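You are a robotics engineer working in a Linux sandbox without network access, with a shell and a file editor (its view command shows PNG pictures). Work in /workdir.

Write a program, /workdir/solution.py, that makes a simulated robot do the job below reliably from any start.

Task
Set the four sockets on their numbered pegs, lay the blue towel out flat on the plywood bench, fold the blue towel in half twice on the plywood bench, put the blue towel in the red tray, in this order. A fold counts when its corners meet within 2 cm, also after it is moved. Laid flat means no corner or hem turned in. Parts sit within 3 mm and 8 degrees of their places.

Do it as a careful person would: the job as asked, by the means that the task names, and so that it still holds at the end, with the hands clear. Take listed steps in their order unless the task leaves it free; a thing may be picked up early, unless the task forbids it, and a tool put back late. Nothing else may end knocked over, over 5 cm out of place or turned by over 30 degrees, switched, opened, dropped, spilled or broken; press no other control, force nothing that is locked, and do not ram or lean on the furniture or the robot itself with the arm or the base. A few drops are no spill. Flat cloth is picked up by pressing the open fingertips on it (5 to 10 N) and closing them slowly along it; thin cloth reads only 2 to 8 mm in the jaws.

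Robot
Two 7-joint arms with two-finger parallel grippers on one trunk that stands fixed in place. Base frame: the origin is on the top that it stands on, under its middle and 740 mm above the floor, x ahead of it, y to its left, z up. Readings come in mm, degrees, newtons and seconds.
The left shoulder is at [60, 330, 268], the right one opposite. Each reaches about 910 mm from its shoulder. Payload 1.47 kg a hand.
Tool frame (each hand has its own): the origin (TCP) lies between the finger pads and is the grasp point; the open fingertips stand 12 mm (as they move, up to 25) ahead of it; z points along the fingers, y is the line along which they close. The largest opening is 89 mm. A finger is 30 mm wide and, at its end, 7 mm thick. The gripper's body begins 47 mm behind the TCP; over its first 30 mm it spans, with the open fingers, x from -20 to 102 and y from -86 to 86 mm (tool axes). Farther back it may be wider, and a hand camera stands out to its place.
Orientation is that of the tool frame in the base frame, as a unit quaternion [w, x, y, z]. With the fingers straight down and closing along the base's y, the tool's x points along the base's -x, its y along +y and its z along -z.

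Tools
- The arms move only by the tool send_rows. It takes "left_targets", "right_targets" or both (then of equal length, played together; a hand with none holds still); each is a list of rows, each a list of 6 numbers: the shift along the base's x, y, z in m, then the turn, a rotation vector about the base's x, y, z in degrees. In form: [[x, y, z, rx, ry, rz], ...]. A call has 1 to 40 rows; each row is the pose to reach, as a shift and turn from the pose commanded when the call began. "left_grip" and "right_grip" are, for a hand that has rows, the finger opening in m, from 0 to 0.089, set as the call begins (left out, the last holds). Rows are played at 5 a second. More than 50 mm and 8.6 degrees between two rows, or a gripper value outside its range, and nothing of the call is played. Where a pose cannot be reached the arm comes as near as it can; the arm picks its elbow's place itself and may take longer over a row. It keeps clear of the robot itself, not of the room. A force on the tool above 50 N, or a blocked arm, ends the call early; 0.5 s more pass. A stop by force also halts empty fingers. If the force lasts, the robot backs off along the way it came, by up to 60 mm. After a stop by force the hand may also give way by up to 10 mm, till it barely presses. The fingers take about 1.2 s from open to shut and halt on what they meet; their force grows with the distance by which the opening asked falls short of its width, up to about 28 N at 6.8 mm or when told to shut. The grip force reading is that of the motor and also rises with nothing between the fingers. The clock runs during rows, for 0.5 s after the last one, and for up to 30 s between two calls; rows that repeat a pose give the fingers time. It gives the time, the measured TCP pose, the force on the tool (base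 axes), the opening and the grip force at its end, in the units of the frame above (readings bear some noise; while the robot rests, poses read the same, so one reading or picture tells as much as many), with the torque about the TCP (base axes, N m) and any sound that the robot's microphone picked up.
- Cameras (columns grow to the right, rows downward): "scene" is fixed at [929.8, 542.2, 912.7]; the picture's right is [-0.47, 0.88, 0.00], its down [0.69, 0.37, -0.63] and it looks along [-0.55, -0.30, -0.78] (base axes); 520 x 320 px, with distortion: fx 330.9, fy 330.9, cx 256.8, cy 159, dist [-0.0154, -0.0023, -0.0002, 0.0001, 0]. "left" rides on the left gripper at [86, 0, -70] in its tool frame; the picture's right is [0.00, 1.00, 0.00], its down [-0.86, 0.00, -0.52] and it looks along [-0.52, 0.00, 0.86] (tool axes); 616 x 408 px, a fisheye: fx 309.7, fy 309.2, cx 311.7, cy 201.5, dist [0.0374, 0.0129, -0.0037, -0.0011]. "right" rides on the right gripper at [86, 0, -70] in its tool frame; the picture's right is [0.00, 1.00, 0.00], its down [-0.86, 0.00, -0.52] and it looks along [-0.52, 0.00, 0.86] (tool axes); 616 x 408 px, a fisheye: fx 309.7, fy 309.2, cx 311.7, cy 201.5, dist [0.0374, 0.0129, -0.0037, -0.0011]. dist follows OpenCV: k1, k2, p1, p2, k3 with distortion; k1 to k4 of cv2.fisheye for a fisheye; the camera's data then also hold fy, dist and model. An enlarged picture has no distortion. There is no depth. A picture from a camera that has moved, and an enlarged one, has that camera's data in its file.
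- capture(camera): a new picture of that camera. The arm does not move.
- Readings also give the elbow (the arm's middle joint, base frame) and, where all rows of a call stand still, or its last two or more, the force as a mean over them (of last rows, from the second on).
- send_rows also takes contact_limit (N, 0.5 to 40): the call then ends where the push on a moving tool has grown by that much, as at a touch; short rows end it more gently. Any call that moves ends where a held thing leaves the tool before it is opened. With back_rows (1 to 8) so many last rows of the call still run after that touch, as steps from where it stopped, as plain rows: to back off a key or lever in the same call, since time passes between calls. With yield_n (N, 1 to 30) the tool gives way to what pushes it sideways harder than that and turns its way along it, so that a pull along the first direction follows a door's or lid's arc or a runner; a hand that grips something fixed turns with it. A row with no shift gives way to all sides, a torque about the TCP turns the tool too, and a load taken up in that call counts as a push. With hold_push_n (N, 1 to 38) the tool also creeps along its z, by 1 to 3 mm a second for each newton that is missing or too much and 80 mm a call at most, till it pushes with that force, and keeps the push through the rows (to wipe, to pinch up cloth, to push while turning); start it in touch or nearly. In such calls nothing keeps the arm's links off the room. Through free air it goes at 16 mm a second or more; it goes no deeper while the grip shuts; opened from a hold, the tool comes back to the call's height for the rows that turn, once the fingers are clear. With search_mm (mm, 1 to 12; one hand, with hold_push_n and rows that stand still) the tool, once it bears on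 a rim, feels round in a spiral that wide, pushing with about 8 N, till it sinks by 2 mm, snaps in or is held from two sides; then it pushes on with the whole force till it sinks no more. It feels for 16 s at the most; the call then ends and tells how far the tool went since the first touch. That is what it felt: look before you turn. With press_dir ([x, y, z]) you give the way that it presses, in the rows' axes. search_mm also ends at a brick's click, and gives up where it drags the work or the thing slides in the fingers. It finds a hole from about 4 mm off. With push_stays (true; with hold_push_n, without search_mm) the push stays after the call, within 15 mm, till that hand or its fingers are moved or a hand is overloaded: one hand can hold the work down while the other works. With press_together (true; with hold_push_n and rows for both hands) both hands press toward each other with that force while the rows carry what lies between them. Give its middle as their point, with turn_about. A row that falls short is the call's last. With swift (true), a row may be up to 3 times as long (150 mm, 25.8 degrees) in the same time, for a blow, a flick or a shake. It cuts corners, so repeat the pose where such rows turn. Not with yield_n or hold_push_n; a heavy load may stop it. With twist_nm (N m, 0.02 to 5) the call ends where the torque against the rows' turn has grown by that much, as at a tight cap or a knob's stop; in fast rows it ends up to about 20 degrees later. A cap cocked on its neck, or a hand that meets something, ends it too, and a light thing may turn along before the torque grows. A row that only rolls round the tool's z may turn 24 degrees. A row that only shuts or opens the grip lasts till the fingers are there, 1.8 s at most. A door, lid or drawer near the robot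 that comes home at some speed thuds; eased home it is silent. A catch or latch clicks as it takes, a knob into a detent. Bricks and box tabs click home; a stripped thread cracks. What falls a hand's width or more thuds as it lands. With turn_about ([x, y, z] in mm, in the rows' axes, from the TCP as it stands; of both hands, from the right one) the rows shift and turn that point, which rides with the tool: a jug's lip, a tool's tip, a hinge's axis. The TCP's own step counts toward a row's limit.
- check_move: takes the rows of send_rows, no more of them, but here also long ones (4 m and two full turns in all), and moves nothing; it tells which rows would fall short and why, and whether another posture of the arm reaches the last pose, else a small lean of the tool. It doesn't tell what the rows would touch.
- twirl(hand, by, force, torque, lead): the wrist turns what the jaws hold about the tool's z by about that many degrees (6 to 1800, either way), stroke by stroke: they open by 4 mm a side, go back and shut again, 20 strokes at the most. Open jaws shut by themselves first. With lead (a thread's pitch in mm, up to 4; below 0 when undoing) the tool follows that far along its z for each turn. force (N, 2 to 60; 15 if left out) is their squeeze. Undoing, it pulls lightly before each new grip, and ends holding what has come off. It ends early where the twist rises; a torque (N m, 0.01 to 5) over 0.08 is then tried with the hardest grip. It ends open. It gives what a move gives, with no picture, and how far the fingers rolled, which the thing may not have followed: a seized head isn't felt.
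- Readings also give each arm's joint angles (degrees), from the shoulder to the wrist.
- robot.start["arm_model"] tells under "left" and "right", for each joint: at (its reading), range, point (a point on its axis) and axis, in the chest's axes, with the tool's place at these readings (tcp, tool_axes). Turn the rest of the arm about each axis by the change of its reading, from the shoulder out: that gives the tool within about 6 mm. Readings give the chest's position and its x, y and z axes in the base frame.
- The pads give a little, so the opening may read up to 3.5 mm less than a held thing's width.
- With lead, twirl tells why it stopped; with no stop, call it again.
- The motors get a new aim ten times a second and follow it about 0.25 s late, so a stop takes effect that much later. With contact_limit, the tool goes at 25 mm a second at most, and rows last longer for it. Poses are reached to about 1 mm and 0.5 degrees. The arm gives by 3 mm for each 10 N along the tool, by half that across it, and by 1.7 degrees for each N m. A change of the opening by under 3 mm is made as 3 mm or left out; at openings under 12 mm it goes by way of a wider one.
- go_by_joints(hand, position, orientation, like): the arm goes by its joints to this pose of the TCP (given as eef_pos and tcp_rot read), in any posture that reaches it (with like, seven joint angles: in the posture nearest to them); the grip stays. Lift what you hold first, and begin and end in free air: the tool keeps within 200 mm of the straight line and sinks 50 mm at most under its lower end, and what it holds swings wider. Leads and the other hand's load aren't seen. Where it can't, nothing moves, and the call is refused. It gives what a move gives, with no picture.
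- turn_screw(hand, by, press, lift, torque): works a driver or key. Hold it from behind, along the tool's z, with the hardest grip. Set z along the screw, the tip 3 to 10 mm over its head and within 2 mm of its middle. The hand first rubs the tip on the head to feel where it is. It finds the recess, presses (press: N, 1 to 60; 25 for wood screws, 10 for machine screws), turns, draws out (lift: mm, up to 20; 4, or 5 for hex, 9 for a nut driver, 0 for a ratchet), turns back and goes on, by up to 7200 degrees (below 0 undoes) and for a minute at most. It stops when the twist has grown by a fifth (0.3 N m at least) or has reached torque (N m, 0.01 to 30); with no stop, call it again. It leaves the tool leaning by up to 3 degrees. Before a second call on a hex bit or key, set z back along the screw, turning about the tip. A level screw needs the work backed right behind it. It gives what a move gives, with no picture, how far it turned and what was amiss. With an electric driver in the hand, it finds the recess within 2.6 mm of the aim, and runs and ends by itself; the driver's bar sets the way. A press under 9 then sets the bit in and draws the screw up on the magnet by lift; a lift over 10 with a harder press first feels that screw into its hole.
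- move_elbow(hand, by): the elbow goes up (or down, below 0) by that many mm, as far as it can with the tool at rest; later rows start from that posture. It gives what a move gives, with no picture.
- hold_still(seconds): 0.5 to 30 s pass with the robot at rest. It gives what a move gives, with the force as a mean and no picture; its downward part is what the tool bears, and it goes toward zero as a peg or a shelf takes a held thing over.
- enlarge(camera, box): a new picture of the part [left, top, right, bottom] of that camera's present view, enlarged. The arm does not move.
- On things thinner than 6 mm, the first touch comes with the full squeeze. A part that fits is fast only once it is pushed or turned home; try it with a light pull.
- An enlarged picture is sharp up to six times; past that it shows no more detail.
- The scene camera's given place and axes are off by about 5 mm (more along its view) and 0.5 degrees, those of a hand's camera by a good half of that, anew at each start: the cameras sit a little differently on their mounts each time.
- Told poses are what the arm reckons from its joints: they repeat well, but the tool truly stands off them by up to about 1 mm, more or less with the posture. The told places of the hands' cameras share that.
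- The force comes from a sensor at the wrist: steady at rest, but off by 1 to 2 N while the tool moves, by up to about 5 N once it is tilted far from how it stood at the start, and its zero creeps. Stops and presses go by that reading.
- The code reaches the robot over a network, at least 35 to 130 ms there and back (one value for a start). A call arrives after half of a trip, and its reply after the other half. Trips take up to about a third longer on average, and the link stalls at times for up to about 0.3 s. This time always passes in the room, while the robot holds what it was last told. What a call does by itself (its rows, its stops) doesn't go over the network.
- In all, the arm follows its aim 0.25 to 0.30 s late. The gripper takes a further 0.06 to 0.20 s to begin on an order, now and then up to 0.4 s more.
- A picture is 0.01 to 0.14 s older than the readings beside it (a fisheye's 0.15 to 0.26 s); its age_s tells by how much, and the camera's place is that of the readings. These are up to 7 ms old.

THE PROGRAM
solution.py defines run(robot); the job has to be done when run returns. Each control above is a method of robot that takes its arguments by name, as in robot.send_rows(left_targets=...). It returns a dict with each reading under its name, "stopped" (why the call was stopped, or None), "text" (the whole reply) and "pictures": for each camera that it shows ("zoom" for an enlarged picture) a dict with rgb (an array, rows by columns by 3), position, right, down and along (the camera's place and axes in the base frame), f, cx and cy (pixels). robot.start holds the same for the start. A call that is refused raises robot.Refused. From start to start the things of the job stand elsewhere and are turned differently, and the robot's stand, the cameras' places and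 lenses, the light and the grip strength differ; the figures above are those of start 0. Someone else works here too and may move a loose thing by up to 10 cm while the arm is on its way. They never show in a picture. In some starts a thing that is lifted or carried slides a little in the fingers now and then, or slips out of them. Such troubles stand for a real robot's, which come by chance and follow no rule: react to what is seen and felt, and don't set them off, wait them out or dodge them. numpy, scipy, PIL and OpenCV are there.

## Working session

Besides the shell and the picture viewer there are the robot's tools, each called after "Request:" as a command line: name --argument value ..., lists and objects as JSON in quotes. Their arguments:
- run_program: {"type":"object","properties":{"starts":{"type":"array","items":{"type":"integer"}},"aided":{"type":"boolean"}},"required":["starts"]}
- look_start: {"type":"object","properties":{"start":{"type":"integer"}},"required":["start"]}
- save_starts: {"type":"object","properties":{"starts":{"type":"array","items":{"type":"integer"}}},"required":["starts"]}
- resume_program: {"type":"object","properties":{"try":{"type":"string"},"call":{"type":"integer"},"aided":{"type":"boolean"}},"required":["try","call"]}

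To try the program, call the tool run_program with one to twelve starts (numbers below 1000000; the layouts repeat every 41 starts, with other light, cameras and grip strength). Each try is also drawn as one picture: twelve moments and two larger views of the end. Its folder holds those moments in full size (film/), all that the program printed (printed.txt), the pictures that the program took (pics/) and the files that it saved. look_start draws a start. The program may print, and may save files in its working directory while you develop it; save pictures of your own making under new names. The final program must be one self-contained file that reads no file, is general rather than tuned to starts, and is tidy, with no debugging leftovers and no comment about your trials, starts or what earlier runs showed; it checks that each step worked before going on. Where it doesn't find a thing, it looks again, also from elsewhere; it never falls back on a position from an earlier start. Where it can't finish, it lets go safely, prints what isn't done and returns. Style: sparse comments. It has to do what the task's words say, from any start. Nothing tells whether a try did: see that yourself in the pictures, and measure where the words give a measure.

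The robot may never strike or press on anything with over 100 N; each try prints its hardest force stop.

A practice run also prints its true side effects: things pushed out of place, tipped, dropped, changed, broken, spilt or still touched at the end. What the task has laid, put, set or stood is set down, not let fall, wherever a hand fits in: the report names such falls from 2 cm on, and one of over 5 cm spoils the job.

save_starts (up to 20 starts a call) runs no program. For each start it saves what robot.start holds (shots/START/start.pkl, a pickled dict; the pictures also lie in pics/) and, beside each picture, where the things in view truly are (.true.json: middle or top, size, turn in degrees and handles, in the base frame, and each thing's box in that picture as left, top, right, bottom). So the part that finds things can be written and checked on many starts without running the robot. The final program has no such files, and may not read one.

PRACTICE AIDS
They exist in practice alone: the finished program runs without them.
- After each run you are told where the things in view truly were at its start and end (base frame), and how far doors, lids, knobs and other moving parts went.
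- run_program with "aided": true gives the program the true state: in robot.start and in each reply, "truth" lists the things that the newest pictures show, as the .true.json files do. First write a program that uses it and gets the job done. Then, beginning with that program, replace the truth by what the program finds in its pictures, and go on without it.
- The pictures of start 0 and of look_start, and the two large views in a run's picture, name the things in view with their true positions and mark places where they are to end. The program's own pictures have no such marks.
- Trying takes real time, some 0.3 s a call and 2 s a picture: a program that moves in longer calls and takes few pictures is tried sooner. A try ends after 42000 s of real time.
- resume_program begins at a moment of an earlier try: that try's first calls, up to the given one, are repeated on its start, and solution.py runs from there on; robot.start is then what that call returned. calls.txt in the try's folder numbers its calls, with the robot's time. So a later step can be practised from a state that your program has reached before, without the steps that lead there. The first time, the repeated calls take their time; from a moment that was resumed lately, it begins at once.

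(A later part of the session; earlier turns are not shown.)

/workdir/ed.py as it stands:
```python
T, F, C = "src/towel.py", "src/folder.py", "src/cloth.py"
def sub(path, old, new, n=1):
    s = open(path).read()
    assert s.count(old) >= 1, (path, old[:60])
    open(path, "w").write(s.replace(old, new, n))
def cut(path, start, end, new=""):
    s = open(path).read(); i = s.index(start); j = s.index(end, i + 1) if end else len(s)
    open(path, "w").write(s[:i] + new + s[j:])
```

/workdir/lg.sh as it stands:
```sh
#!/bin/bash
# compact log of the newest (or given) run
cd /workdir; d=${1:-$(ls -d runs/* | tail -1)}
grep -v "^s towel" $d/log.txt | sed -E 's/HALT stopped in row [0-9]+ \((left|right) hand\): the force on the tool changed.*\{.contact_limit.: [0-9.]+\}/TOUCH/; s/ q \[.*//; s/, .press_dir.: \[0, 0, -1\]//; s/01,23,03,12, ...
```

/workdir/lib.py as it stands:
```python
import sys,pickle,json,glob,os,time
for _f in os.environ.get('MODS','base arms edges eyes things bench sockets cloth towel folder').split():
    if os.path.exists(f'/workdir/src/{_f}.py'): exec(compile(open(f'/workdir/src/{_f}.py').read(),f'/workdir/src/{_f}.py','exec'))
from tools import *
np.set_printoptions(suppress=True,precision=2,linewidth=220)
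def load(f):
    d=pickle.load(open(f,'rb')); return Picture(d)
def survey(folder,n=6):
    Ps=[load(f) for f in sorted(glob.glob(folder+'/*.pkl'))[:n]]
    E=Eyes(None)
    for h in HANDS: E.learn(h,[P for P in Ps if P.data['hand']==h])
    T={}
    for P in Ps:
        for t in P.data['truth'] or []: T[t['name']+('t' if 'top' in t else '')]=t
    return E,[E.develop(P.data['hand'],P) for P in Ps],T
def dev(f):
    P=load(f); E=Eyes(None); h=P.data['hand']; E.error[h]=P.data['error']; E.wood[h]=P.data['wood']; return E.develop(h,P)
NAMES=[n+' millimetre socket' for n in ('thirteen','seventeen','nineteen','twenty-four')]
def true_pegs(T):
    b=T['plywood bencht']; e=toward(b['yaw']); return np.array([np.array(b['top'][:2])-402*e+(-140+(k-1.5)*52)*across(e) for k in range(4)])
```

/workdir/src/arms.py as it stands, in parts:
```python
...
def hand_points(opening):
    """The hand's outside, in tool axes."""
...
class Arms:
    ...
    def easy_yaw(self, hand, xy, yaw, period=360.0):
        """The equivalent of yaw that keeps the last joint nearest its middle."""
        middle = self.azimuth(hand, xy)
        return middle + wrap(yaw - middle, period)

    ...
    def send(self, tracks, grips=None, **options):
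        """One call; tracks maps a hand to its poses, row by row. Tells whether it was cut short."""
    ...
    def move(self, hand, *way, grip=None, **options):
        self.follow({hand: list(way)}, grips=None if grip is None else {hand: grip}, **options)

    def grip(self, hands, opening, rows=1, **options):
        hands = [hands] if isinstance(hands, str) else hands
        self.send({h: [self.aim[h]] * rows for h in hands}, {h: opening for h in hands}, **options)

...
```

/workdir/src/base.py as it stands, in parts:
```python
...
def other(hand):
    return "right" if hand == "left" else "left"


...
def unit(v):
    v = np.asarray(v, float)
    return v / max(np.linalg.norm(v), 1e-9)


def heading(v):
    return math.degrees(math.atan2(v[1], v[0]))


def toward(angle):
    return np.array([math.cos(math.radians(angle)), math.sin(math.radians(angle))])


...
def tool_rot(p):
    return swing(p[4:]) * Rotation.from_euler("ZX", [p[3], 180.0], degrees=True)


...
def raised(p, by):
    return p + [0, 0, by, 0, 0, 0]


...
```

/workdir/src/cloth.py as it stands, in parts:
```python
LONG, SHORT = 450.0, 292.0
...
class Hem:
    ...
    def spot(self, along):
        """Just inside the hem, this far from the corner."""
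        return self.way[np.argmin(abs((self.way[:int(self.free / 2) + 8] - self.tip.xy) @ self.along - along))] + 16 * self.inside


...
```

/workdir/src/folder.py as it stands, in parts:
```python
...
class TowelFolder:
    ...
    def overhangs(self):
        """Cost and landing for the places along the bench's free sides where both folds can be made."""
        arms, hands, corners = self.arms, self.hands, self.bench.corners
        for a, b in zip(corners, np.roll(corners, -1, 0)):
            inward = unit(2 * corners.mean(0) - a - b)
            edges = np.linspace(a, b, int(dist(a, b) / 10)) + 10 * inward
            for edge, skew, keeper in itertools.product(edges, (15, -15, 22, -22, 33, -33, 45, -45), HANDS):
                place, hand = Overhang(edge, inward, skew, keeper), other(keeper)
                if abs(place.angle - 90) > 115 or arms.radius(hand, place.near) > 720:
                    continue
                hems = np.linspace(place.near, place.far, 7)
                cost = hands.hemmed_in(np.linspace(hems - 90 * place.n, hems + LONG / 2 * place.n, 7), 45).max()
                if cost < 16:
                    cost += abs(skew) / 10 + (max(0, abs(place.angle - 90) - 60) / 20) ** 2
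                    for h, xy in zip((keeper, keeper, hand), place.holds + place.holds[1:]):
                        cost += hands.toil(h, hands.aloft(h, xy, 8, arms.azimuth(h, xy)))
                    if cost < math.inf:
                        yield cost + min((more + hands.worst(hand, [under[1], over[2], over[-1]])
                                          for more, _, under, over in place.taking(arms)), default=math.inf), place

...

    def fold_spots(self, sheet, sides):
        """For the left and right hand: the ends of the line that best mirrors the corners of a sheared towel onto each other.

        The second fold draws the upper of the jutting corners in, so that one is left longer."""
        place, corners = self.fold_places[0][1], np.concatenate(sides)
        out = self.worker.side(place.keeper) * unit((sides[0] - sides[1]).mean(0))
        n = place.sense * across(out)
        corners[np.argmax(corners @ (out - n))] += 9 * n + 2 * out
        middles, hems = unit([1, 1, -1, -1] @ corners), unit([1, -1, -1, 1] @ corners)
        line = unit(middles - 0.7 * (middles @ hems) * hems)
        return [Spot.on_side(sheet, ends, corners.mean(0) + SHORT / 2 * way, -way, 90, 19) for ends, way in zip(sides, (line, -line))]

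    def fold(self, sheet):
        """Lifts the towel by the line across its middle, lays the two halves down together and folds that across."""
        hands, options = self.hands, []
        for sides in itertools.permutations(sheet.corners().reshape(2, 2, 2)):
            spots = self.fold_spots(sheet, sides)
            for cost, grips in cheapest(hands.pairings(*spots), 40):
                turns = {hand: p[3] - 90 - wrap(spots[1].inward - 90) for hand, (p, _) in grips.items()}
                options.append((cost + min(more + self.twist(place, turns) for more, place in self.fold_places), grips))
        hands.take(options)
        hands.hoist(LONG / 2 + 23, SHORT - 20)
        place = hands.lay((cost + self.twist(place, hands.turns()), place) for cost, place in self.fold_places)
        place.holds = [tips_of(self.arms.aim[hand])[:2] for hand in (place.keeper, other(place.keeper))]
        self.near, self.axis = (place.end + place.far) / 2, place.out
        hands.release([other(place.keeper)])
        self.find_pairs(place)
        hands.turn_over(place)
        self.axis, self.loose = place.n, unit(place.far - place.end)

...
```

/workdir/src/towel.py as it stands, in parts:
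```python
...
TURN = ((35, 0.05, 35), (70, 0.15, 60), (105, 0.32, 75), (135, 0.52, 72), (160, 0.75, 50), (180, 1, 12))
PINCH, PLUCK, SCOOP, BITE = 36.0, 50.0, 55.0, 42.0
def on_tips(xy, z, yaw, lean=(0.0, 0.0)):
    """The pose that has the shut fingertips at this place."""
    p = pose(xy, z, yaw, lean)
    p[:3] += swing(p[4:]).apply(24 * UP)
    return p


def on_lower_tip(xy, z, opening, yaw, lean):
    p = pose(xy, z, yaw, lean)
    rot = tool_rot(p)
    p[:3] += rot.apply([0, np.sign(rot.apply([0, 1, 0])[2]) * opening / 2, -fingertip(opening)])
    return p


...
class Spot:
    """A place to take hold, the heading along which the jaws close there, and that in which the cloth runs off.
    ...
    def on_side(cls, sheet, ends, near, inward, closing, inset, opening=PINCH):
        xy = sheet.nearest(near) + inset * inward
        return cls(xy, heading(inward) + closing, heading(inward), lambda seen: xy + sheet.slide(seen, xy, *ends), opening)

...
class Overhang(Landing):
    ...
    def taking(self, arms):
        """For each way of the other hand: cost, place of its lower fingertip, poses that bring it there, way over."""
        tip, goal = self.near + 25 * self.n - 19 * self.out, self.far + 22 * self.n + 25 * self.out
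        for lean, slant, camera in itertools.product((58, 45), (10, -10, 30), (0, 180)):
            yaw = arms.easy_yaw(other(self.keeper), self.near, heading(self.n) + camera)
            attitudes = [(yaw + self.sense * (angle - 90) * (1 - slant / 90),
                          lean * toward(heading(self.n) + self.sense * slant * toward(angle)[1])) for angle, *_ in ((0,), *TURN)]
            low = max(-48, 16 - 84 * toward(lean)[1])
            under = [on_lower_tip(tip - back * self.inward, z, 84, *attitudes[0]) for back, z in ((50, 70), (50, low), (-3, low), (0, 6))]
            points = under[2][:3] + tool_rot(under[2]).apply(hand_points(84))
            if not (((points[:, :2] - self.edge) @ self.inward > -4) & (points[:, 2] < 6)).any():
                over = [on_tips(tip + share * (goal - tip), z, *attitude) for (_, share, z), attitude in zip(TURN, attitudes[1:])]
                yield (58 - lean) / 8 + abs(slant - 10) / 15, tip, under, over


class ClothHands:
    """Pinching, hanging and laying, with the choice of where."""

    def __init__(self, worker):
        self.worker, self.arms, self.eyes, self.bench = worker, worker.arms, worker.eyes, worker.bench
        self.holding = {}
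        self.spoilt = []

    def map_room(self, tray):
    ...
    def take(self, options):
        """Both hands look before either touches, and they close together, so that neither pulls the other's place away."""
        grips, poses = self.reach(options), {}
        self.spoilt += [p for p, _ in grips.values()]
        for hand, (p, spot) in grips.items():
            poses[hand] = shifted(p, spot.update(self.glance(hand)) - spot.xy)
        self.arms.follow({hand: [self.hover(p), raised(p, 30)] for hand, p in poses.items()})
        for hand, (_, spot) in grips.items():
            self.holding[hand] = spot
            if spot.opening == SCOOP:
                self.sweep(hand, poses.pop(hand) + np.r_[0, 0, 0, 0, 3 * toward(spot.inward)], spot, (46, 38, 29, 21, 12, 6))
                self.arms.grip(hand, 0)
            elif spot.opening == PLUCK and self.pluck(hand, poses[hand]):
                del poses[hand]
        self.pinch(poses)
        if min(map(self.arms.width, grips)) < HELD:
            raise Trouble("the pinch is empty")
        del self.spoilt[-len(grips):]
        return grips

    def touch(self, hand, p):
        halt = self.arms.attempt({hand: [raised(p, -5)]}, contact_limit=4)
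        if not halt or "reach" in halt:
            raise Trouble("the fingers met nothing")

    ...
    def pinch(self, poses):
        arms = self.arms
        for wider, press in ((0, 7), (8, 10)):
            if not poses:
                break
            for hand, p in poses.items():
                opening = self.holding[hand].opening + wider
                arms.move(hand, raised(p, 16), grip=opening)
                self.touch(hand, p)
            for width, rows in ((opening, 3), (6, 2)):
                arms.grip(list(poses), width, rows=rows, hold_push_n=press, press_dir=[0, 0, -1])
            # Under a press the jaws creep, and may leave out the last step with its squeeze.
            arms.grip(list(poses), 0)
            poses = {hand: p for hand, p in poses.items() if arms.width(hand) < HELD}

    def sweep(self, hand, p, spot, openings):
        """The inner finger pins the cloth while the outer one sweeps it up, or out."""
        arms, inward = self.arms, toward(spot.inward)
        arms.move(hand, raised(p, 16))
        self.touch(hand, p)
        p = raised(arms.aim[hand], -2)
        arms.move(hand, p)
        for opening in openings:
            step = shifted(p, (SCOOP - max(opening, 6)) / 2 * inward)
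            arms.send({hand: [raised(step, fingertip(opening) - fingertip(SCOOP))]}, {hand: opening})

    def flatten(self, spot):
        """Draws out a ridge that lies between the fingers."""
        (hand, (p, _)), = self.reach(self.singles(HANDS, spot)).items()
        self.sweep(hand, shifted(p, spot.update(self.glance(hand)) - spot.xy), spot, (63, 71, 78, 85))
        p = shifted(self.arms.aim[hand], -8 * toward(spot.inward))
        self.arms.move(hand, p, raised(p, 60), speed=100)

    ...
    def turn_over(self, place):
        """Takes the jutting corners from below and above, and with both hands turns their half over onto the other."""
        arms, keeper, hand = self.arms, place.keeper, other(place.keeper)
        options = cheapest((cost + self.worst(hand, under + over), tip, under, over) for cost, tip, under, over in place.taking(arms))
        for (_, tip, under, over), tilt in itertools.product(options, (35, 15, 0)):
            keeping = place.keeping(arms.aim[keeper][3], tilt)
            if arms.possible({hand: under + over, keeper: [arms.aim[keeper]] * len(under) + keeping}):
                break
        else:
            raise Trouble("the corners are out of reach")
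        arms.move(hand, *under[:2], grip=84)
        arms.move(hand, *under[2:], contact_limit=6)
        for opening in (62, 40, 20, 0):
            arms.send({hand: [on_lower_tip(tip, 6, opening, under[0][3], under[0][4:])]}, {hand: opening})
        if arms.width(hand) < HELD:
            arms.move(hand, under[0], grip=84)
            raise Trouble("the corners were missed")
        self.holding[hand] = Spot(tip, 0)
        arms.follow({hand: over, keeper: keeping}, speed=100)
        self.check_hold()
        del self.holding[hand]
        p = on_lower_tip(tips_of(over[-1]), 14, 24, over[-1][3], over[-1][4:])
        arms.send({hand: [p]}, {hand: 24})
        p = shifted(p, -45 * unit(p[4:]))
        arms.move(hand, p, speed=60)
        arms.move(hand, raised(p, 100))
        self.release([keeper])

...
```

```bash
cd /workdir && for d in $(ls -d runs/* | tail -2); do G="LOOK|^ *T \[|HANG|REL|lay|STEP|TROUB|imposs|: 0" W=180 ./lg.sh $d; done
```

```text
[385.2 #3] LOOK Sheet(area 97.7 box 453x293 hid 0 ([356. -94.] a95 f5) ([587. 63.] a81 f6) ([330. 426.] a93 f2) ([ 93. 264.] a90 f2)) misfit [11, 89, 136] faults [0.6 0.6 0.6 0.2]
 T [[593, 60, 2], [328, 429, 1], [84, 262, 1], [355, -102, 1]] 0.99 8.0 [454, 454, 288, 296, 548, 532]
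[385.2 #3] STEP fold
 {'left': 0, 'right': 0} l t 412.9 [439. 237.9 26. ] [36. 0. -0.] F [-1.7 1.1 7.2] w 5.1 2.8
 {'left': 0, 'right': 0} r t 412.9 [233.2 90. 26.3] [36. -0. 0.] F [ 0.6 -0.8 5.8] w 2.5 25.3
 HANG T [[461, 241, 26], [450, 248, 49], [216, 87, 30], [217, 84, 32]] 0.07 257.0 [26, 4, 290, 285, 289, 285]
[428.4 #5 cpu0.2] lay -> Over(left skew 15 edge [555. -12.] near [586. -43.] far [ 333. -189.])
 REL once near [[1.0, 7.0], [4.0, 25.0]] far [[-2.0, 0.0], [-2.0, 1.0]]
 {'right': 0} r t 457.4 [571.8 -41.8 18.2] [-140. -29. 50.] F [-0.1 -0.8 0.4] w 2.5 24.7
 REL (out,n) nearUp nearLow farLow farUp [[3, -6], [-1, 15], [-1, -4], [-1, -4]] MAX 22
[480.4 #7] LOOK Sheet(area 25.5 box 234x150 hid 0 ([ 457. -111.] a93 f7) ([328. 74.] a94 f5) ([211. -4.] a88 f3) ([ 343. -183.] a99 f6)) misfit [143, 61, 9] faults [16.8 16.9 16.7 
 T [[345, -185, 4], [330, -170, 11], [341, -185, 1], [341, -185, 3]] 0.26 24.0 [22, 2, 4, 21, 5, 20]
 REL (out,n) nearUp nearLow farLow farUp [[3, -6], [-1, 15], [-1, -4], [-1, -4]] MAX 22
[480.4 #7] STEP stow
 {'left': 0} l t 515.0 [ 368.4 -128.5 28.4] [36. -2. 3.] F [ 0.9 -0.2 6.2] w 7.6 9.8
[545.1 #10] LOOK Sheet(area 23.8 box 235x154 hid 0 ([658. 297.] a94 f8) ([699. 374.] a120 f12) ([503. 507.] a97 f6) ([464. 383.] a107 f10)) misfit [164, 82, 34] faults [17.7 17.7 1
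 T [[660, 291, 6], [643, 295, 15], [531, 362, 12], [659, 293, 5]] 0.23 44.0 [20, 146, 2, 131, 147, 19]
 {'left': 0} l t 559.1 [499.9 464.6 45.8] [-22. 0. 0.] F [-0.7 0.5 0.4] w 2.9 10.7
[559.1 #11] STEP gather
[559.1 #11] STEP catch
 {'right': 0} r t 589.9 [295.6 -28.3 359. ] [-25. -98. 46.] F [-0.1 -1. 0.4] w 2.1 25.4
[598.6 #15] STEP catch
 {'left': 0} l t 628.5 [344.6 67.2 377.1] [ 95. 9. -108.] F [-0.4 0.3 -1.4] w 2.1 24.7
[649.7 #18 cpu0.3] lay -> Land([280. 140.] 80 n [-1. 0.2])
[649.7 #18] STEP take_peak
[657.4 #19] STEP catch
 {'left': 0} l t 687.8 [358.1 53.6 367.5] [ 75. -28. -104.] F [ 0.3 0.7 -1.7] w 2.1 24.8
[707.8 #22 cpu0.4] lay -> Land([300. 120.] 80 n [-1. 0.2])
[707.8 #22] STEP take_peak
 {'right': 0} r t 735.1 [375.3 28.1 26.8] [67. 0. -0.] F [ 1.4 -0.8 6.3] w 2.1 25.4
 HANG T [[396, -20, 292], [346, 422, 334], [375, 417, 111], [371, -14, 57]] 0.15 353.0 [447, 434, 236, 225, 473, 517]
[746.5 #24] TROUBLE in gather: the towel slipped
[378.3 #10] LOOK Sheet(area 95.5 box 455x293 hid 0 ([ 344. -231.] a91 f2) ([608. 121.] a74 f9) ([385. 280.] a93 f4) ([105. -67.] a89 f2)) misfit [17, 96, 143] faults [1. 0.6 0.5 1.
 T [[611, 124, 1], [343, -232, 5], [98, -67, 1], [381, 284, 6]] 0.96 13.0 [446, 451, 280, 295, 547, 517]
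[378.3 #10] STEP flatten
[399.6 #12] LOOK Sheet(area 95.3 box 455x294 hid 0 ([ 346. -231.] a88 f3) ([613. 119.] a75 f9) ([385. 279.] a95 f5) ([109. -64.] a86 f4)) misfit [16, 90, 137] faults [0.6 0.5 0.6 0
 T [[616, 122, 1], [344, -231, 5], [101, -64, 1], [380, 284, 6]] 0.96 10.0 [446, 446, 286, 295, 548, 516]
[399.6 #12] STEP fold
 impossible {'left': '[457.2 -42.2 24. -36.9 0. -0. ]', 'right': '[261.3 103.6 24. -36.9 0. -0. ]'} every row is in reach
 impossible {'left': '[457.2 -42.2 24. -36.9 0. -0. ]', 'right': '[258.9 105.4 26.5 -36.9 -9.6 7.2]'} every row is in reach
 impossible {'left': '[454.8 -40.4 26.5 -36.9 -9.6 7.2]', 'right': '[261.3 103.6 24. -36.9 0. -0. ]'} every row is in reach
 impossible {'left': '[459.6 -44. 26.5 -36.9 9.6 -7.2]', 'right': '[261.3 103.6 24. -36.9 0. -0. ]'} every row is in reach
 impossible {'left': '[457.2 -42.2 24. -36.9 0. -0. ]', 'right': '[262.7 102.5 27.9 -36.9 -19.2 14.4]'} every row is in reach
 impossible {'left': '[454.8 -40.4 26.5 -36.9 -9.6 7.2]', 'right': '[258.9 105.4 26.5 -36.9 -9.6 7.2]'} every row is in reach
 impossible {'left': '[459.6 -44. 26.5 -36.9 9.6 -7.2]', 'right': '[258.9 105.4 26.5 -36.9 -9.6 7.2]'} every row is in reach
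 impossible {'left': '[457.2 -42.2 24. -36.9 0. -0. ]', 'right': '[263.7 101.8 26.5 -36.9 9.6 -7.2]'} every row is in reach
 impossible {'left': '[457.2 -42.2 24. -36.9 0. -0. ]', 'right': '[261.3 103.6 24. -36.9 0. -0. ]'} every row is in reach
 impossible {'left': '[457.2 -42.2 24. -36.9 0. -0. ]', 'right': '[258.9 105.4 26.5 -36.9 -9.6 7.2]'} every row is in reach
 impossible {'left': '[454.8 -40.4 26.5 -36.9 -9.6 7.2]', 'right': '[261.3 103.6 24. -36.9 0. -0. ]'} every row is in reach
 impossible {'left': '[459.6 -44. 26.5 -36.9 9.6 -7.2]', 'right': '[261.3 103.6 24. -36.9 0. -0. ]'} every row is in reach
 impossible {'left': '[457.2 -42.2 24. -36.9 0. -0. ]', 'right': '[262.7 102.5 27.9 -36.9 -19.2 14.4]'} every row is in reach
 impossible {'left': '[454.8 -40.4 26.5 -36.9 -9.6 7.2]', 'right': '[258.9 105.4 26.5 -36.9 -9.6 7.2]'} every row is in reach
 impossible {'left': '[459.6 -44. 26.5 -36.9 9.6 -7.2]', 'right': '[258.9 105.4 26.5 -36.9 -9.6 7.2]'} every row is in reach
 impossible {'left': '[457.2 -42.2 24. -36.9 0. -0. ]', 'right': '[263.7 101.8 26.5 -36.9 9.6 -7.2]'} every row is in reach
 {'left': 0, 'right': 0} l t 429.2 [458.8 -42.8 26.6] [-37. 0. -0.] F [-0.5 0.4 5.9] w 1.9 27.8
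 {'left': 0, 'right': 0} r t 429.2 [260.1 103.4 28.1] [-37. 10. -7.] F [-1.3 -1.2 6.6] w 2.2 27.5
 HANG T [[472, -56, 21], [458, -53, 25], [221, 119, 35], [251, 132, 35]] 0.06 259.0 [15, 33, 290, 293, 306, 278]
[446.7 #14 cpu0.4] lay -> Over(left skew 15 edge [555. -12.] near [586. -43.] far [ 333. -189.])
 REL once near [[3.0, 4.0], [-6.0, -1.0]] far [[-2.0, 0.0], [11.0, -2.0]]
[462.1 #15] TROUBLE in fold: the corners are out of reach
```

```bash
cd /workdir; grep -A16 "STEP fold" runs/105_start7/log.txt | cut -c1-230 | sed 's/HALT.*{.contact/HALT {contact/; s/ q \[.*//' ; grep -A22 "STEP stow" runs/105_start7/log.txt | sed 's/HALT.*{.contact/HALT {contact/; s/ q \[.*//' | cut -c1-200;  grep -A14 "STEP stow" runs/103_start7/log.txt | sed 's/HALT.*{.contact/HALT {contact/; s/ q \[.*//' | cut -c1-200; H=330 python3 looks.py 4 105_7:7,10 103_7:8,11
```

```text
[385.2 #3] STEP fold
    {'left': 36.0}  l t 388.5 [438.6 239.  150.6] [36.  0.  0.] F [-0.5  0.1 -0.1] w 35.5 0.1
    {'right': 36.0}  r t 393.8 [233.6  91.6 150.1] [36.  0.  0.] F [ 0.8 -0.3  0.3] w 36.5 0.0
    {'left': 36.0}  l t 398.3 [438.4 237.9  40.9] [36.  0.  0.] F [-0.7  0.4  0. ] w 35.5 0.1
   HALT {contact_limit': 4} l t 399.9 [437.7 238.   26.1] [35. -0. -0.] F [-0
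    {'right': 36.0}  r t 401.6 [232.5  89.1  39.6] [36.  0.  0.] F [ 0.1 -0.5  0.1] w 36.5 0.2
   HALT {contact_limit': 4} r t 403.2 [232.4  89.6  26.2] [36.  0.  0.] F [ 0
    {'left': 36.0, 'right': 36.0} {'hold_push_n': 7, 'press_dir': [0, 0, -1]} l t 404.4 [438.7 237.6  25.6] [35.  0. -0.] F [-2.7  0.8  9.2] w 35.9 0.7
    {'left': 36.0, 'right': 36.0} {'hold_push_n': 7, 'press_dir': [0, 0, -1]} r t 404.4 [232.5  89.7  25.9] [36.  0.  0.] F [ 0.  -0.7  6.5] w 36.5 0.4
    {'left': 6, 'right': 6} {'hold_push_n': 7, 'press_dir': [0, 0, -1]} l t 407.2 [439.  237.9  26. ] [36.  0. -0.] F [-1.5  1.   7. ] w 5.1 2.7
    {'left': 6, 'right': 6} {'hold_push_n': 7, 'press_dir': [0, 0, -1]} r t 407.2 [232.9  90.4  26.4] [36. -0.  0.] F [ 1.1 -0.2  5.7] w 5.1 0.1
    {'left': 0, 'right': 0}  l t 412.9 [439.  237.9  26. ] [36.  0. -0.] F [-1.7  1.1  7.2] w 5.1 2.8
    {'left': 0, 'right': 0}  r t 412.9 [233.2  90.   26.3] [36. -0.  0.] F [ 0.6 -0.8  5.8] w 2.5 25.3
[412.9 #5 cpu0.5] take  -> {left: ([438.1 239.1  24.   35.8   0.    0. ], Spot), right: ([234.7  91.4  24.   35.8   0.    0. ], Spot)}
   HALT {contact_limit': 2.2} l t 417.2 [439.4 238.6 268.6] [36. -1. -0.] F [
   HALT {contact_limit': 2.2} r t 417.2 [231.1  87.6 269.2] [36.  0.  0.] F [
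[417.2 #5 cpu0.0] hoist  -> None
[480.4 #7] STEP stow
    {'left': 89.0}  l t 488.8 [546.2 371.4 379.7] [30. 14.  8.] F [-0.7 -0.1  0.2] w 88.7 0.3
TRAY Tray([601. 401.] 150 True) [([602.0, 400.0, 4.0], 60.0)]
    {'left': 55.0}  l t 493.9 [ 381.1 -147.   149.6] [36.  0.  0.] F [-0.8  0.6  0.1] w 54.7 0.3
   HALT {contact_limit': 4} l t 500.7 [ 381.6 -146.2   23.5] [36. -2.  3.] F [-0.8  0.7  1.7] w 54.7 0.4
    {'left': 46}  l t 502.9 [ 379.1 -142.9   24.4] [36. -2.  3.] F [0.1 0.2 3.7] w 46.4 0.5
    {'left': 38}  l t 504.3 [ 376.7 -140.2   25.6] [36. -2.  3.] F [-0.4  0.3  3.8] w 38.4 0.8
    {'left': 29}  l t 505.2 [ 374.4 -137.6   26.9] [36. -2.  3.] F [ 0.4 -1.1  4.9] w 28.9 1.2
    {'left': 21}  l t 506.6 [ 372.  -133.7   27.7] [36. -2.  3.] F [-0.2 -0.5  5.3] w 19.2 0.5
    {'left': 12}  l t 508.0 [ 369.5 -130.3   28.1] [36. -2.  3.] F [ 0.6 -0.6  5. ] w 10.1 3.8
    {'left': 6}  l t 509.4 [ 368.4 -128.5   28.4] [36. -2.  3.] F [ 0.7 -0.1  6. ] w 7.6 9.6
    {'left': 0}  l t 515.0 [ 368.4 -128.5   28.4] [36. -2.  3.] F [ 0.9 -0.2  6.2] w 7.6 9.8
[515.0 #9 cpu0.3] take  -> {left: ([ 381.3 -147.6   24.    35.8    0.     0. ], Spot)}
LOW ELBOW left [270.0, 533.0, 326.1] [-54.1  76.8  79.8  92.1 -77.1  79.5  95.2]
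    {'left': 40}  l t 530.8 [652.6 351.2  33.6] [60.  0.  0.] F [-0.6 -0.1 -0.1] w 39.5 0.0
LOW ELBOW left [270.0, 533.0, 326.1] [-54.2  76.8  79.7  92.3 -77.2  79.3  95.4]
    {'left': 12}  l t 533.0 [644.1 317.   65.1] [60.  0.  0.] F [-0.4 -0.3 -0.2] w 11.6 0.0
   HALT {contact_limit': 6} l t 535.4 [645. 317.  33.] [60.  0.  0.] F [-0.3 -0.2  1.6] w 11.6 0.0
LOW ELBOW left [275.9, 525.1, 328.0] [-52.3  76.4  79.7  94.6 -77.1  78.7  99.4]
[540.5 #9 cpu0.0] unwind (left, [200. 620. 300.  60.   0.   0.], (-64, -32, 0, 134, 0, 78, 0)) -> None
    {'left': 89.0}  l t 544.0 [569.8 347.  270.5] [60.  8. 14.] F [-0.5  0.1  0.3] w 88.3 0.1
[545.1 #10] LOOK Sheet(area 23.8 box 235x154 hid 0 ([658. 297.] a94 f8) ([699. 374.] a120 f12) ([503. 507.] a97 f6) ([464. 383.] a107 f10)) misfit [164, 82, 34] faults [17.7 17.7 17.6 17.4]
 T [[660, 291, 6], [643, 295, 15], [531, 362, 12], [659, 293, 5]] 0.23 44.0 01,23,03,12,02,13: [20, 146, 2, 131, 147, 19]
[475.7 #8] STEP stow
    {'left': 89.0}  l t 483.3 [547.9 368.6 379.9] [30. 14.  8.] F [-0.7  0.   0. ] w 88.3 0.1
TRAY Tray([601. 401.] 150 True) [([602.0, 400.0, 4.0], 60.0)]
    {'left': 55.0}  l t 488.4 [ 365.8 -155.1  150.1] [31.  0.  0.] F [-0.3  0.1 -0.3] w 54.7 0.0
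   HALT {contact_limit': 4} l t 494.5 [ 366.2 -153.2   23.7] [31. -2.  3.] F [-0.6  0.1  1.2] w 54.7 0.4
    {'left': 46}  l t 496.7 [ 363.9 -149.7   24.5] [31. -2.  3.] F [-0.7  0.2  4.4] w 46.0 0.8
    {'left': 38}  l t 498.1 [ 361.7 -146.5   26.1] [31. -2.  3.] F [-0.1  1.1  3.5] w 36.5 1.2
    {'left': 29}  l t 499.5 [ 359.6 -143.2   27. ] [31. -2.  3.] F [-0.2 -0.2  4.3] w 27.6 0.8
    {'left': 21}  l t 500.9 [ 357.2 -139.4   27.5] [31. -2.  3.] F [-0.4  0.5  4.5] w 18.4 1.9
    {'left': 12}  l t 502.3 [ 355.2 -136.6   28.5] [31. -2.  3.] F [ 0.7 -0.6  4.2] w 11.2 3.8
    {'left': 6}  l t 503.7 [ 353.2 -134.4   29.2] [31. -2.  3.] F [-0.1 -1.8  5.9] w 8.4 10.8
    {'left': 0}  l t 504.7 [ 352.9 -134.3   29.6] [31. -2.  3.] F [-2.1 -0.2  7.5] w 7.2 25.5
[504.7 #10 cpu0.2] take  -> {left: ([ 365.4 -154.6   24.    31.     0.     0. ], Spot)}
LOW ELBOW left [270.0, 533.1, 327.1] [-54.2  76.6  80.   92.2 -77.2  79.4  95.5]
    {'left': 40}  l t 521.2 [655.2 352.6  38.6] [60.  0.  0.] F [-0.6  0.2  0. ] w 40.1 0.0
```

View /workdir/tmp/m.png

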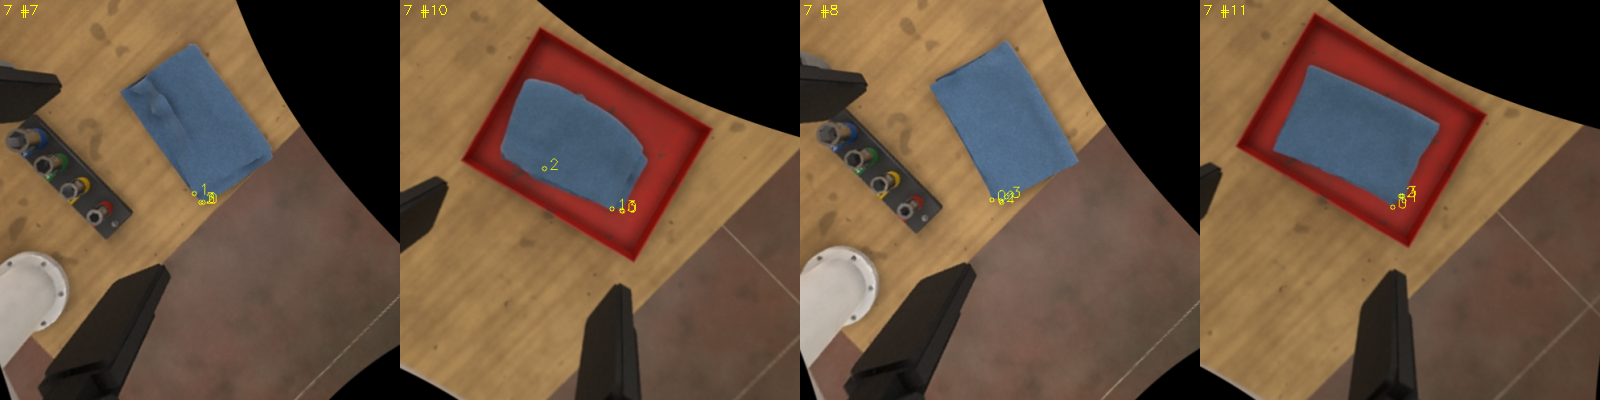

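```bash
cd /workdir && for r in 102_start7 103_start7 104_start7 105_start7 106_start3; do echo $r $(stat -c %y runs/$r/log.txt | cut -c12-19) $(stat -c %w runs/$r | cut -c12-19); done
python3 - <<'E'
from ed import *
cut(F, "    def fold_spots(", "    def fold(self", '''    def fold_spots(self, sheet, sides):
        """The ends of the line that best mirrors the corners onto each other, even if the towel is sheared."""
        corners = np.concatenate(sides)
        middles, hems = unit([1, 1, -1, -1] @ corners), unit([1, -1, -1, 1] @ corners)
        line = unit(middles - 0.7 * (middles @ hems) * hems)
        return [Spot.on_side(sheet, ends, corners.mean(0) + SHORT / 2 * way, -way, 90, 19) for ends, way in zip(sides, (line, -line))]

''')
sub(F, "(15, -15, 22, -22, 33, -33, 45, -45)", "(20, -20, 25, -25, 33, -33, 45, -45)")
cut(T, "    def sweep(", "    def flatten(", '''    def clamp(self, hands):
        """Eases the press, under which the jaws may leave out their last step with its squeeze."""
        self.arms.send({hand: [raised(self.arms.aim[hand], 1.8)] for hand in hands}, {hand: 0 for hand in hands})

    def sweep(self, hand, p, spot, openings, thick):
        """The inner finger pins cloth this thick while the outer one, on the bench, sweeps it up or out."""
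        arms, inward = self.arms, toward(spot.inward)

        def stance(opening, z):
            slope = thick / max(opening, 24)
            return on_lower_tip(p[:2] + (SCOOP / 2 - opening) * inward, z + 7 * slope, opening, p[3], math.degrees(slope) * inward)

        arms.move(hand, stance(SCOOP, 18))
        self.touch(hand, stance(SCOOP, 0))
        z = arms.aim[hand][2] - stance(SCOOP, 2)[2]
        for opening in (SCOOP, *openings):
            arms.send({hand: [stance(opening, z)]}, {hand: opening})

''')
sub(T, """                self.sweep(hand, poses.pop(hand) + np.r_[0, 0, 0, 0, 3 * toward(spot.inward)], spot, (46, 38, 29, 21, 12, 6))
                self.arms.grip(hand, 0)
""", """                self.sweep(hand, poses.pop(hand), spot, (46, 38, 29, 21, 13, 7), 4.3)
                self.clamp([hand])
""")
sub(T, """            # Under a press the jaws creep, and may leave out the last step with its squeeze.
            arms.grip(list(poses), 0)
""", """            self.clamp(poses)
""")
sub(T, "spot, (63, 71, 78, 85))", "spot, (63, 71, 78, 85), 0.1)")
cut(T, "        tip, goal = self.near + 25", "class ClothHands", '''        for lean, slant, camera in itertools.product((58, 45), (10, -10, 30), (0, 180)):
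            yaw = arms.easy_yaw(other(self.keeper), self.near, heading(self.n) + camera)
            attitudes = [(yaw + self.sense * (angle - 90) * (1 - slant / 90),
                          lean * toward(heading(self.n) + self.sense * slant * toward(angle)[1])) for angle, *_ in ((0,), *TURN)]
            tip, low = self.near + 23 * self.n - 19 * self.out, max(-48, 16 - 84 * toward(lean)[1])
            p = on_lower_tip(tip, low, 84, *attitudes[0])
            points = p[:3] + tool_rot(p).apply(hand_points(84))
            clear = max(-3, ((points[points[:, 2] < 6, :2] - self.edge) @ self.inward).max() + 4)
            if clear < 14:
                under = [on_lower_tip(tip - back * self.inward, z, 84, *attitudes[0])
                         for back, z in ((50, 70), (50, low), (clear, low), (clear, 9), (0, 9))]
                way = self.far + 23 * self.n + 25 * self.out - tip
                over = [on_tips(tip + share * way, z, *attitude) for (_, share, z), attitude in zip(TURN, attitudes[1:])]
                yield (58 - lean) / 8 + abs(slant - 10) / 15 + (clear + 3) / 2, tip, under, over


''')
sub(T, "on_lower_tip(tip, 6, opening, under[0][3]", "on_lower_tip(tip, 9, opening, under[0][3]")
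E
python3 sum.py 090 | cut -c1-420; grep -h "impossible" runs/090_start{13,21,2,12,17,38}/log.txt | sed 's/.*} //' | sed 's/row [0-9]*: //; s/; short.*//' | sort | uniq -c
```

```text
102_start7 12:31:09 12:26:50
103_start7 12:45:08 12:33:17
104_start7 12:54:43 12:46:12
105_start7 13:22:52 12:56:20
106_start3 13:44:17 13:24:55
090_start0 S@146 #29:28% GM unpinch #42:70% GM unpinch #52:79% spread !a move was cut short: stopped in row 12 (left ha! GM unpinch !end late! END 639.0
090_start1 S@125 #26:25% GM M M M unpinch #51:72% spread unpinch #54:87%/f5.2 spread unpinch #57:88%/f4.7 spread !T slipped! GM M unpinch !end late! END 867.1
090_start12 S@136 #26:26% GM M M !a move was cut short: right hand out of reach, a! GM unpinch #69:95%/f1.7 flatten !end late! END 621.2
090_start13 S@119 #26:25% GM M !there is no room for T! GM !there is no room for T! GM !there is no room for T! #53:17% GM M unpinch !end late! END 751.7
090_start17 S@118 #26:24% GM M !a move was cut short: stopped in row 16 (right h! GM unpinch #54:94%/f2.5 flatten #56:97%/f0.7 fold !T does not lie as expected! #59:97%/f0.7 fold !T does not lie as expected! #62:97%/f0.7 fold #65:50%/m5/g[7,4] fold !end late! END 632.7
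090_start2 S@346 #45:26% GM !there is no room for T! GM unpinch #60:97%/f1.4 flatten !end late! END 623.2
090_start21 S@127 #26:25% GM M M M !there is no room for T! GM !there is no room for T! GM !there is no room for T! !end late! END 687.5
090_start26 S@127 #29:24% GM unpinch #42:98%/f0.6 fold #45:51%/m7/g[10,19] fold #48:28% GM M unpinch #62:98%/f0.6 fold !end late! END 648.7
090_start3 S@130 #28:24% GM unpinch #38:95%/f2.8 flatten #40:95%/f1.0 fold #43:50%/m10/g[28,14] fold #46:27%/m11/g[33,16,29,19,39,26] stow !T does not lie as expected! #49:26%/m11/g[33,16,29,19,39,26] stow !T does not lie as expected! #52:26%/m11/g[33,16,29,19,39,26] stow !T does not lie as expected! #55:26%/m11/g[33,16,29,19,39,26] stow !T does not lie as expected! #58:26%/m11/g[33,16,29,19,39,26] stow !T does not l
090_start38 S@119 #26:26% GM unpinch #39:96%/f1.5 flatten !T is out of reach! #40:96%/f1.4 flatten !T is out of reach! #41:96%/f1.2 flatten #43:97%/f0.7 fold #46:51%/m6/g[10,11] fold !T cannot be lifted there! #49:44%/m23 Gcatch !no two corners were found! Gcatch !no corner was caught! !end late! END 840.4
090_start6 S@228 #33:24% Gcatch !a move was cut short: stopped in row 8 (right ha! #35:16% GM unpinch #48:66% spread #51:76% spread unpinch #54:87%/f4.5 spread unpinch !end late! END 653.4
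090_start7 S@134 #25:25% GM unpinch #38:95%/f2.1 flatten #40:96%/f1.6 flatten #42:98%/f0.7 fold #45:51%/m7/g[9,13] fold #48:26%/m5/g[15,29,36,11,11,40] stow #51:27%/m11/g[6,38,40,3,8,37] DONE END 554.0
      5 every row is in reach
      4 joint 7 at its end (1 is at the shoulder)
      4 the arm would meet the other arm
     64 the arm would meet the robot's body
```

```bash
cd /workdir && for s in 13 21 2 12 17 38 6 0 1; do echo "== $s"; grep -E "lay  ->|impossible|no room|cut short" runs/090_start$s/log.txt | sed "s/{'left': '//; s/'right': //; s/  */ /g; s/the arm would//" | cut -c1-175 | awk '/impossible/{c++; if(c>2)next} !/impossible/{c=0} {print}' | head -9; done
```

```text
== 13
 impossible [460. 358.5 31. 90. 0. 0. ]', '[ 460. -158.5 31. -90. 0. 0. ]'} row 4:  meet the robot's body; short by 23.0 mm and 0.0 d
[238.9 #33 cpu0.3] lay -> ([260. 100.], 90, [-1. 0.])
 impossible [460. 358.5 31. 90. 0. 0. ]', '[ 460. -158.5 31. -90. 0. 0. ]'} row 4:  meet the robot's body; short by 17.0 mm and 0.0 d
[298.4 #37 cpu0.4] lay -> ([260. 100.], 90, [-1. 0.])
 impossible [434.5 195.8 50. 58.9 0. -0. ]', '[ 365.5 -195.8 50. 45.6 0. 0. ]'} row 3:  meet the robot's body; short by 27.0 mm and 4.0 d
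 impossible [434.5 235.8 50. 58.9 0. -0. ]', '[ 365.5 -155.8 50. 45.6 0. 0. ]'} row 3:  meet the robot's body; short by 25.0 mm and 4.0 d
[323.7 #39] TROUBLE in gather: there is no room for the towel
 impossible [460. 358.5 31. 90. 0. 0. ]', '[ 460. -158.5 31. -90. 0. 0. ]'} row 4:  meet the robot's body; short by 14.0 mm and 0.0 d
[392.6 #45 cpu0.5] lay -> ([260. 100.], 90, [-1. 0.])
== 21
 impossible {'[ 212.1 -302.8 50. -14.8 -23.2 6.1]'} row 9:  meet the robot's body; short by 7.0 mm and 2.0 de
 impossible {'[ 212.1 -302.8 50. 0.2 -24. -0.1]'} row 11:  meet the robot's body; short by 10.0 mm and 4.0 
[274.9 #38 cpu0.4] lay -> ([260. 80.], 90, [-1. 0.])
[351.0 #45 cpu0.4] lay -> ([260. 80.], 90, [-1. 0.])
[407.3 #49 cpu0.3] lay -> ([260. 80.], 90, [-1. 0.])
[469.1 #53 cpu0.3] lay -> ([260. 80.], 90, [-1. 0.])
 impossible [440. 238.7 50. 66.5 0. -0. ]', '[ 440. -158.7 50. 54.3 0. 0. ]'} row 4:  meet the robot's body; short by 36.0 mm and 4.0 d
 impossible [434.5 175.7 50. 56.5 0. -0. ]', '[ 365.5 -215.7 50. 44.3 0. 0. ]'} row 4:  meet the robot's body; short by 55.0 mm and 8.0 d
[505.6 #55] TROUBLE in gather: there is no room for the towel
== 2
[463.3 #52 cpu0.8] lay -> ([340. 0.], 90, [-1. 0.])
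[493.8 #54] TROUBLE in gather: there is no room for the towel
[542.4 #57 cpu0.4] lay -> ([340. 0.], 90, [-1. 0.])
[584.3 #59 cpu0.7] lay -> ([ 520. -100.], 100, [1. 0.2])
== 12
 impossible {'[ 104. -235.9 58.1 124.8 19.4 -27.9]'} row 3:  meet the robot's body; short by 72.0 mm and 0.0 d
 impossible {'[ 104. -235.9 58.1 4.8 -33.9 -2.9]'} row 3:  meet the robot's body; short by 76.0 mm and 0.0 d
[351.5 #53 cpu0.3] lay -> ([300. 240.], 90, [-1. 0.])
[404.5 #57 cpu0.5] lay -> ([320. 180.], 90, [-1. 0.])
[462.8 #61 cpu0.4] lay -> ([320. 180.], 90, [-1. 0.])
[491.2 #63] TROUBLE in gather: a move was cut short: right hand out of reach, approached as far as the arm can
[536.4 #66 cpu0.3] lay -> ([320. 180.], 90, [-1. 0.])
[585.4 #68 cpu0.5] lay -> ([440. 0.], 50, [ 0.8 -0.6])
== 17
 impossible [460. 338.5 31. 90. 0. 0. ]', '[ 460. -178.5 31. -90. 0. 0. ]'} row 4:  meet the robot's body; short by 20.0 mm and 0.0 d
 impossible [460. 298.5 31. 90. 0. -0. ]', '[ 460. -218.5 31. -90. 0. 0. ]'} row 4:  meet the robot's body; short by 9.0 mm and 0.0 de
[270.2 #42 cpu0.4] lay -> ([260. 40.], 90, [-1. 0.])
 impossible [460. 338.5 31. 90. 0. 0. ]', '[ 460. -178.5 31. -90. 0. 0. ]'} row 4:  meet the robot's body; short by 20.0 mm and 0.0 d
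 impossible [460. 298.5 31. 90. 0. -0. ]', '[ 460. -218.5 31. -90. 0. 0. ]'} row 4:  meet the robot's body; short by 10.0 mm and 0.0 d
[331.7 #46 cpu0.5] lay -> ([260. 40.], 90, [-1. 0.])
 impossible [435.1 198.9 50. 60.7 0. -0. ]', '[ 364.9 -198.9 50. 41.5 0. 0. ]'} row 3:  meet the robot's body; short by 12.0 mm and 2.0 d
[363.4 #48] TROUBLE in gather: a move was cut short: stopped in row 16 (right hand): the held thing left the tool; the commanded pose is now the measured one
 impossible [460. 338.5 31. 90. 0. 0. ]', '[ 460. -178.5 31. -90. 0. 0. ]'} row 4:  meet the robot's body; short by 29.0 mm and 0.0 d
== 38
 impossible [340. 258.5 31. 90. 0. -0. ]', '[ 340. -258.5 31. -90. 0. 0. ]'} row 8:  meet the robot's body; short by 26.0 mm and 0.0 d
 impossible [340. 218.5 31. 90. 0. -0. ]', '[ 340. -298.5 31. -90. 0. 0. ]'} row 8:  meet the robot's body; short by 48.0 mm and 0.0 d
[244.9 #36 cpu0.4] lay -> ([340. 80.], 80, [-1. 0.2])
[286.2 #38 cpu0.4] lay -> ([540. -80.], 80, [ 1. -0.2])
 impossible [ 319.1 -79.4 24. -184.4 -0. 0. ]', '[ 563. -100.5 27.9 -4.4 23.9 -1.8]'} every row is in reach
 impossible [ 319.1 -79.4 24. -184.4 -0. 0. ]', '[ 563. -100.5 27.9 -4.4 23.9 -1.8]'} row 6: joint 7 at its end (1 is at the shoulder); short by 16.0 mm and
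[389.8 #45 cpu0.4] lay -> ([460. 40.], 130, [0.8 0.6])
 impossible [460.4 47.4 193. 40. 0. -0. ]', '[301.1 -81.6 193. 39.2 0. 0. ]'} every row is in reach
 impossible [460.2 -43.5 193. 40. 0. -0. ]', '[ 300.9 -172.5 193. 39.2 0. 0. ]'} every row is in reach
== 6
[277.0 #34] TROUBLE in catch: a move was cut short: stopped in row 8 (right hand): the held thing left the tool; the commanded pose is now the measured one
[277.0 #34] TROUBLE in gather: a move was cut short: stopped in row 8 (right hand): the held thing left the tool; the commanded pose is now the measured one
 impossible [460. 158.5 31. 90. 0. -0. ]', '[ 460. -358.5 31. -90. 0. -0. ]'} row 4:  meet the robot's body; short by 23.0 mm and 0.0 d
 impossible [460. 198.5 31. 90. 0. -0. ]', '[ 460. -318.5 31. -90. 0. 0. ]'} row 4:  meet the robot's body; short by 30.0 mm and 0.0 d
[405.0 #45 cpu0.3] lay -> ([260. -60.], 90, [-1. 0.])
[443.9 #47 cpu0.3] lay -> ([400. -40.], 80, [ 1. -0.2])
[509.9 #50 cpu0.3] lay -> ([440. 0.], 90, [ 1. -0.])
[555.8 #53 cpu0.3] lay -> ([440. 0.], 90, [ 1. -0.])
[644.4 #56 cpu0.4] lay -> ([220. 0.], 90, [-1. 0.])
== 0
[268.8 #39 cpu0.5] lay -> ([320. 140.], 90, [-1. 0.])
[306.1 #41 cpu0.3] lay -> ([420. 200.], 130, [0.8 0.6])
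[420.0 #49 cpu0.4] lay -> ([320. 140.], 90, [-1. 0.])
[483.8 #51 cpu0.4] lay -> ([460. 0.], 50, [ 0.8 -0.6])
[539.9 #54] TROUBLE in spread: a move was cut short: stopped in row 12 (left hand): the held thing left the tool; the commanded pose is now the measured one
[589.1 #57 cpu0.6] lay -> ([300. 120.], 80, [-1. 0.2])
[631.5 #59 cpu0.4] lay -> ([420. 200.], 130, [0.8 0.6])
== 1
[252.8 #36 cpu0.3] lay -> ([320. 140.], 90, [-1. 0.])
[306.0 #40 cpu0.3] lay -> ([320. 140.], 90, [-1. 0.])
[360.6 #44 cpu0.3] lay -> ([320. 140.], 90, [-1. 0.])
[420.5 #48 cpu0.4] lay -> ([320. 140.], 90, [-1. 0.])
[457.9 #50 cpu0.3] lay -> ([420. 200.], 130, [0.8 0.6])
[525.5 #53 cpu0.4] lay -> ([240. 20.], 140, [-0.6 -0.8])
[584.4 #56 cpu0.5] lay -> ([240. 20.], 140, [-0.6 -0.8])
[736.6 #68 cpu0.5] lay -> ([320. 140.], 90, [-1. 0.])
[806.9 #75 cpu0.5] lay -> ([320. 140.], 90, [-1. 0.])
```

```bash
cd /workdir && H=300 python3 looks.py 4 090_0:42,52 090_1:51,54,57 090_6:48,51,54
```

```text
(no output)
```

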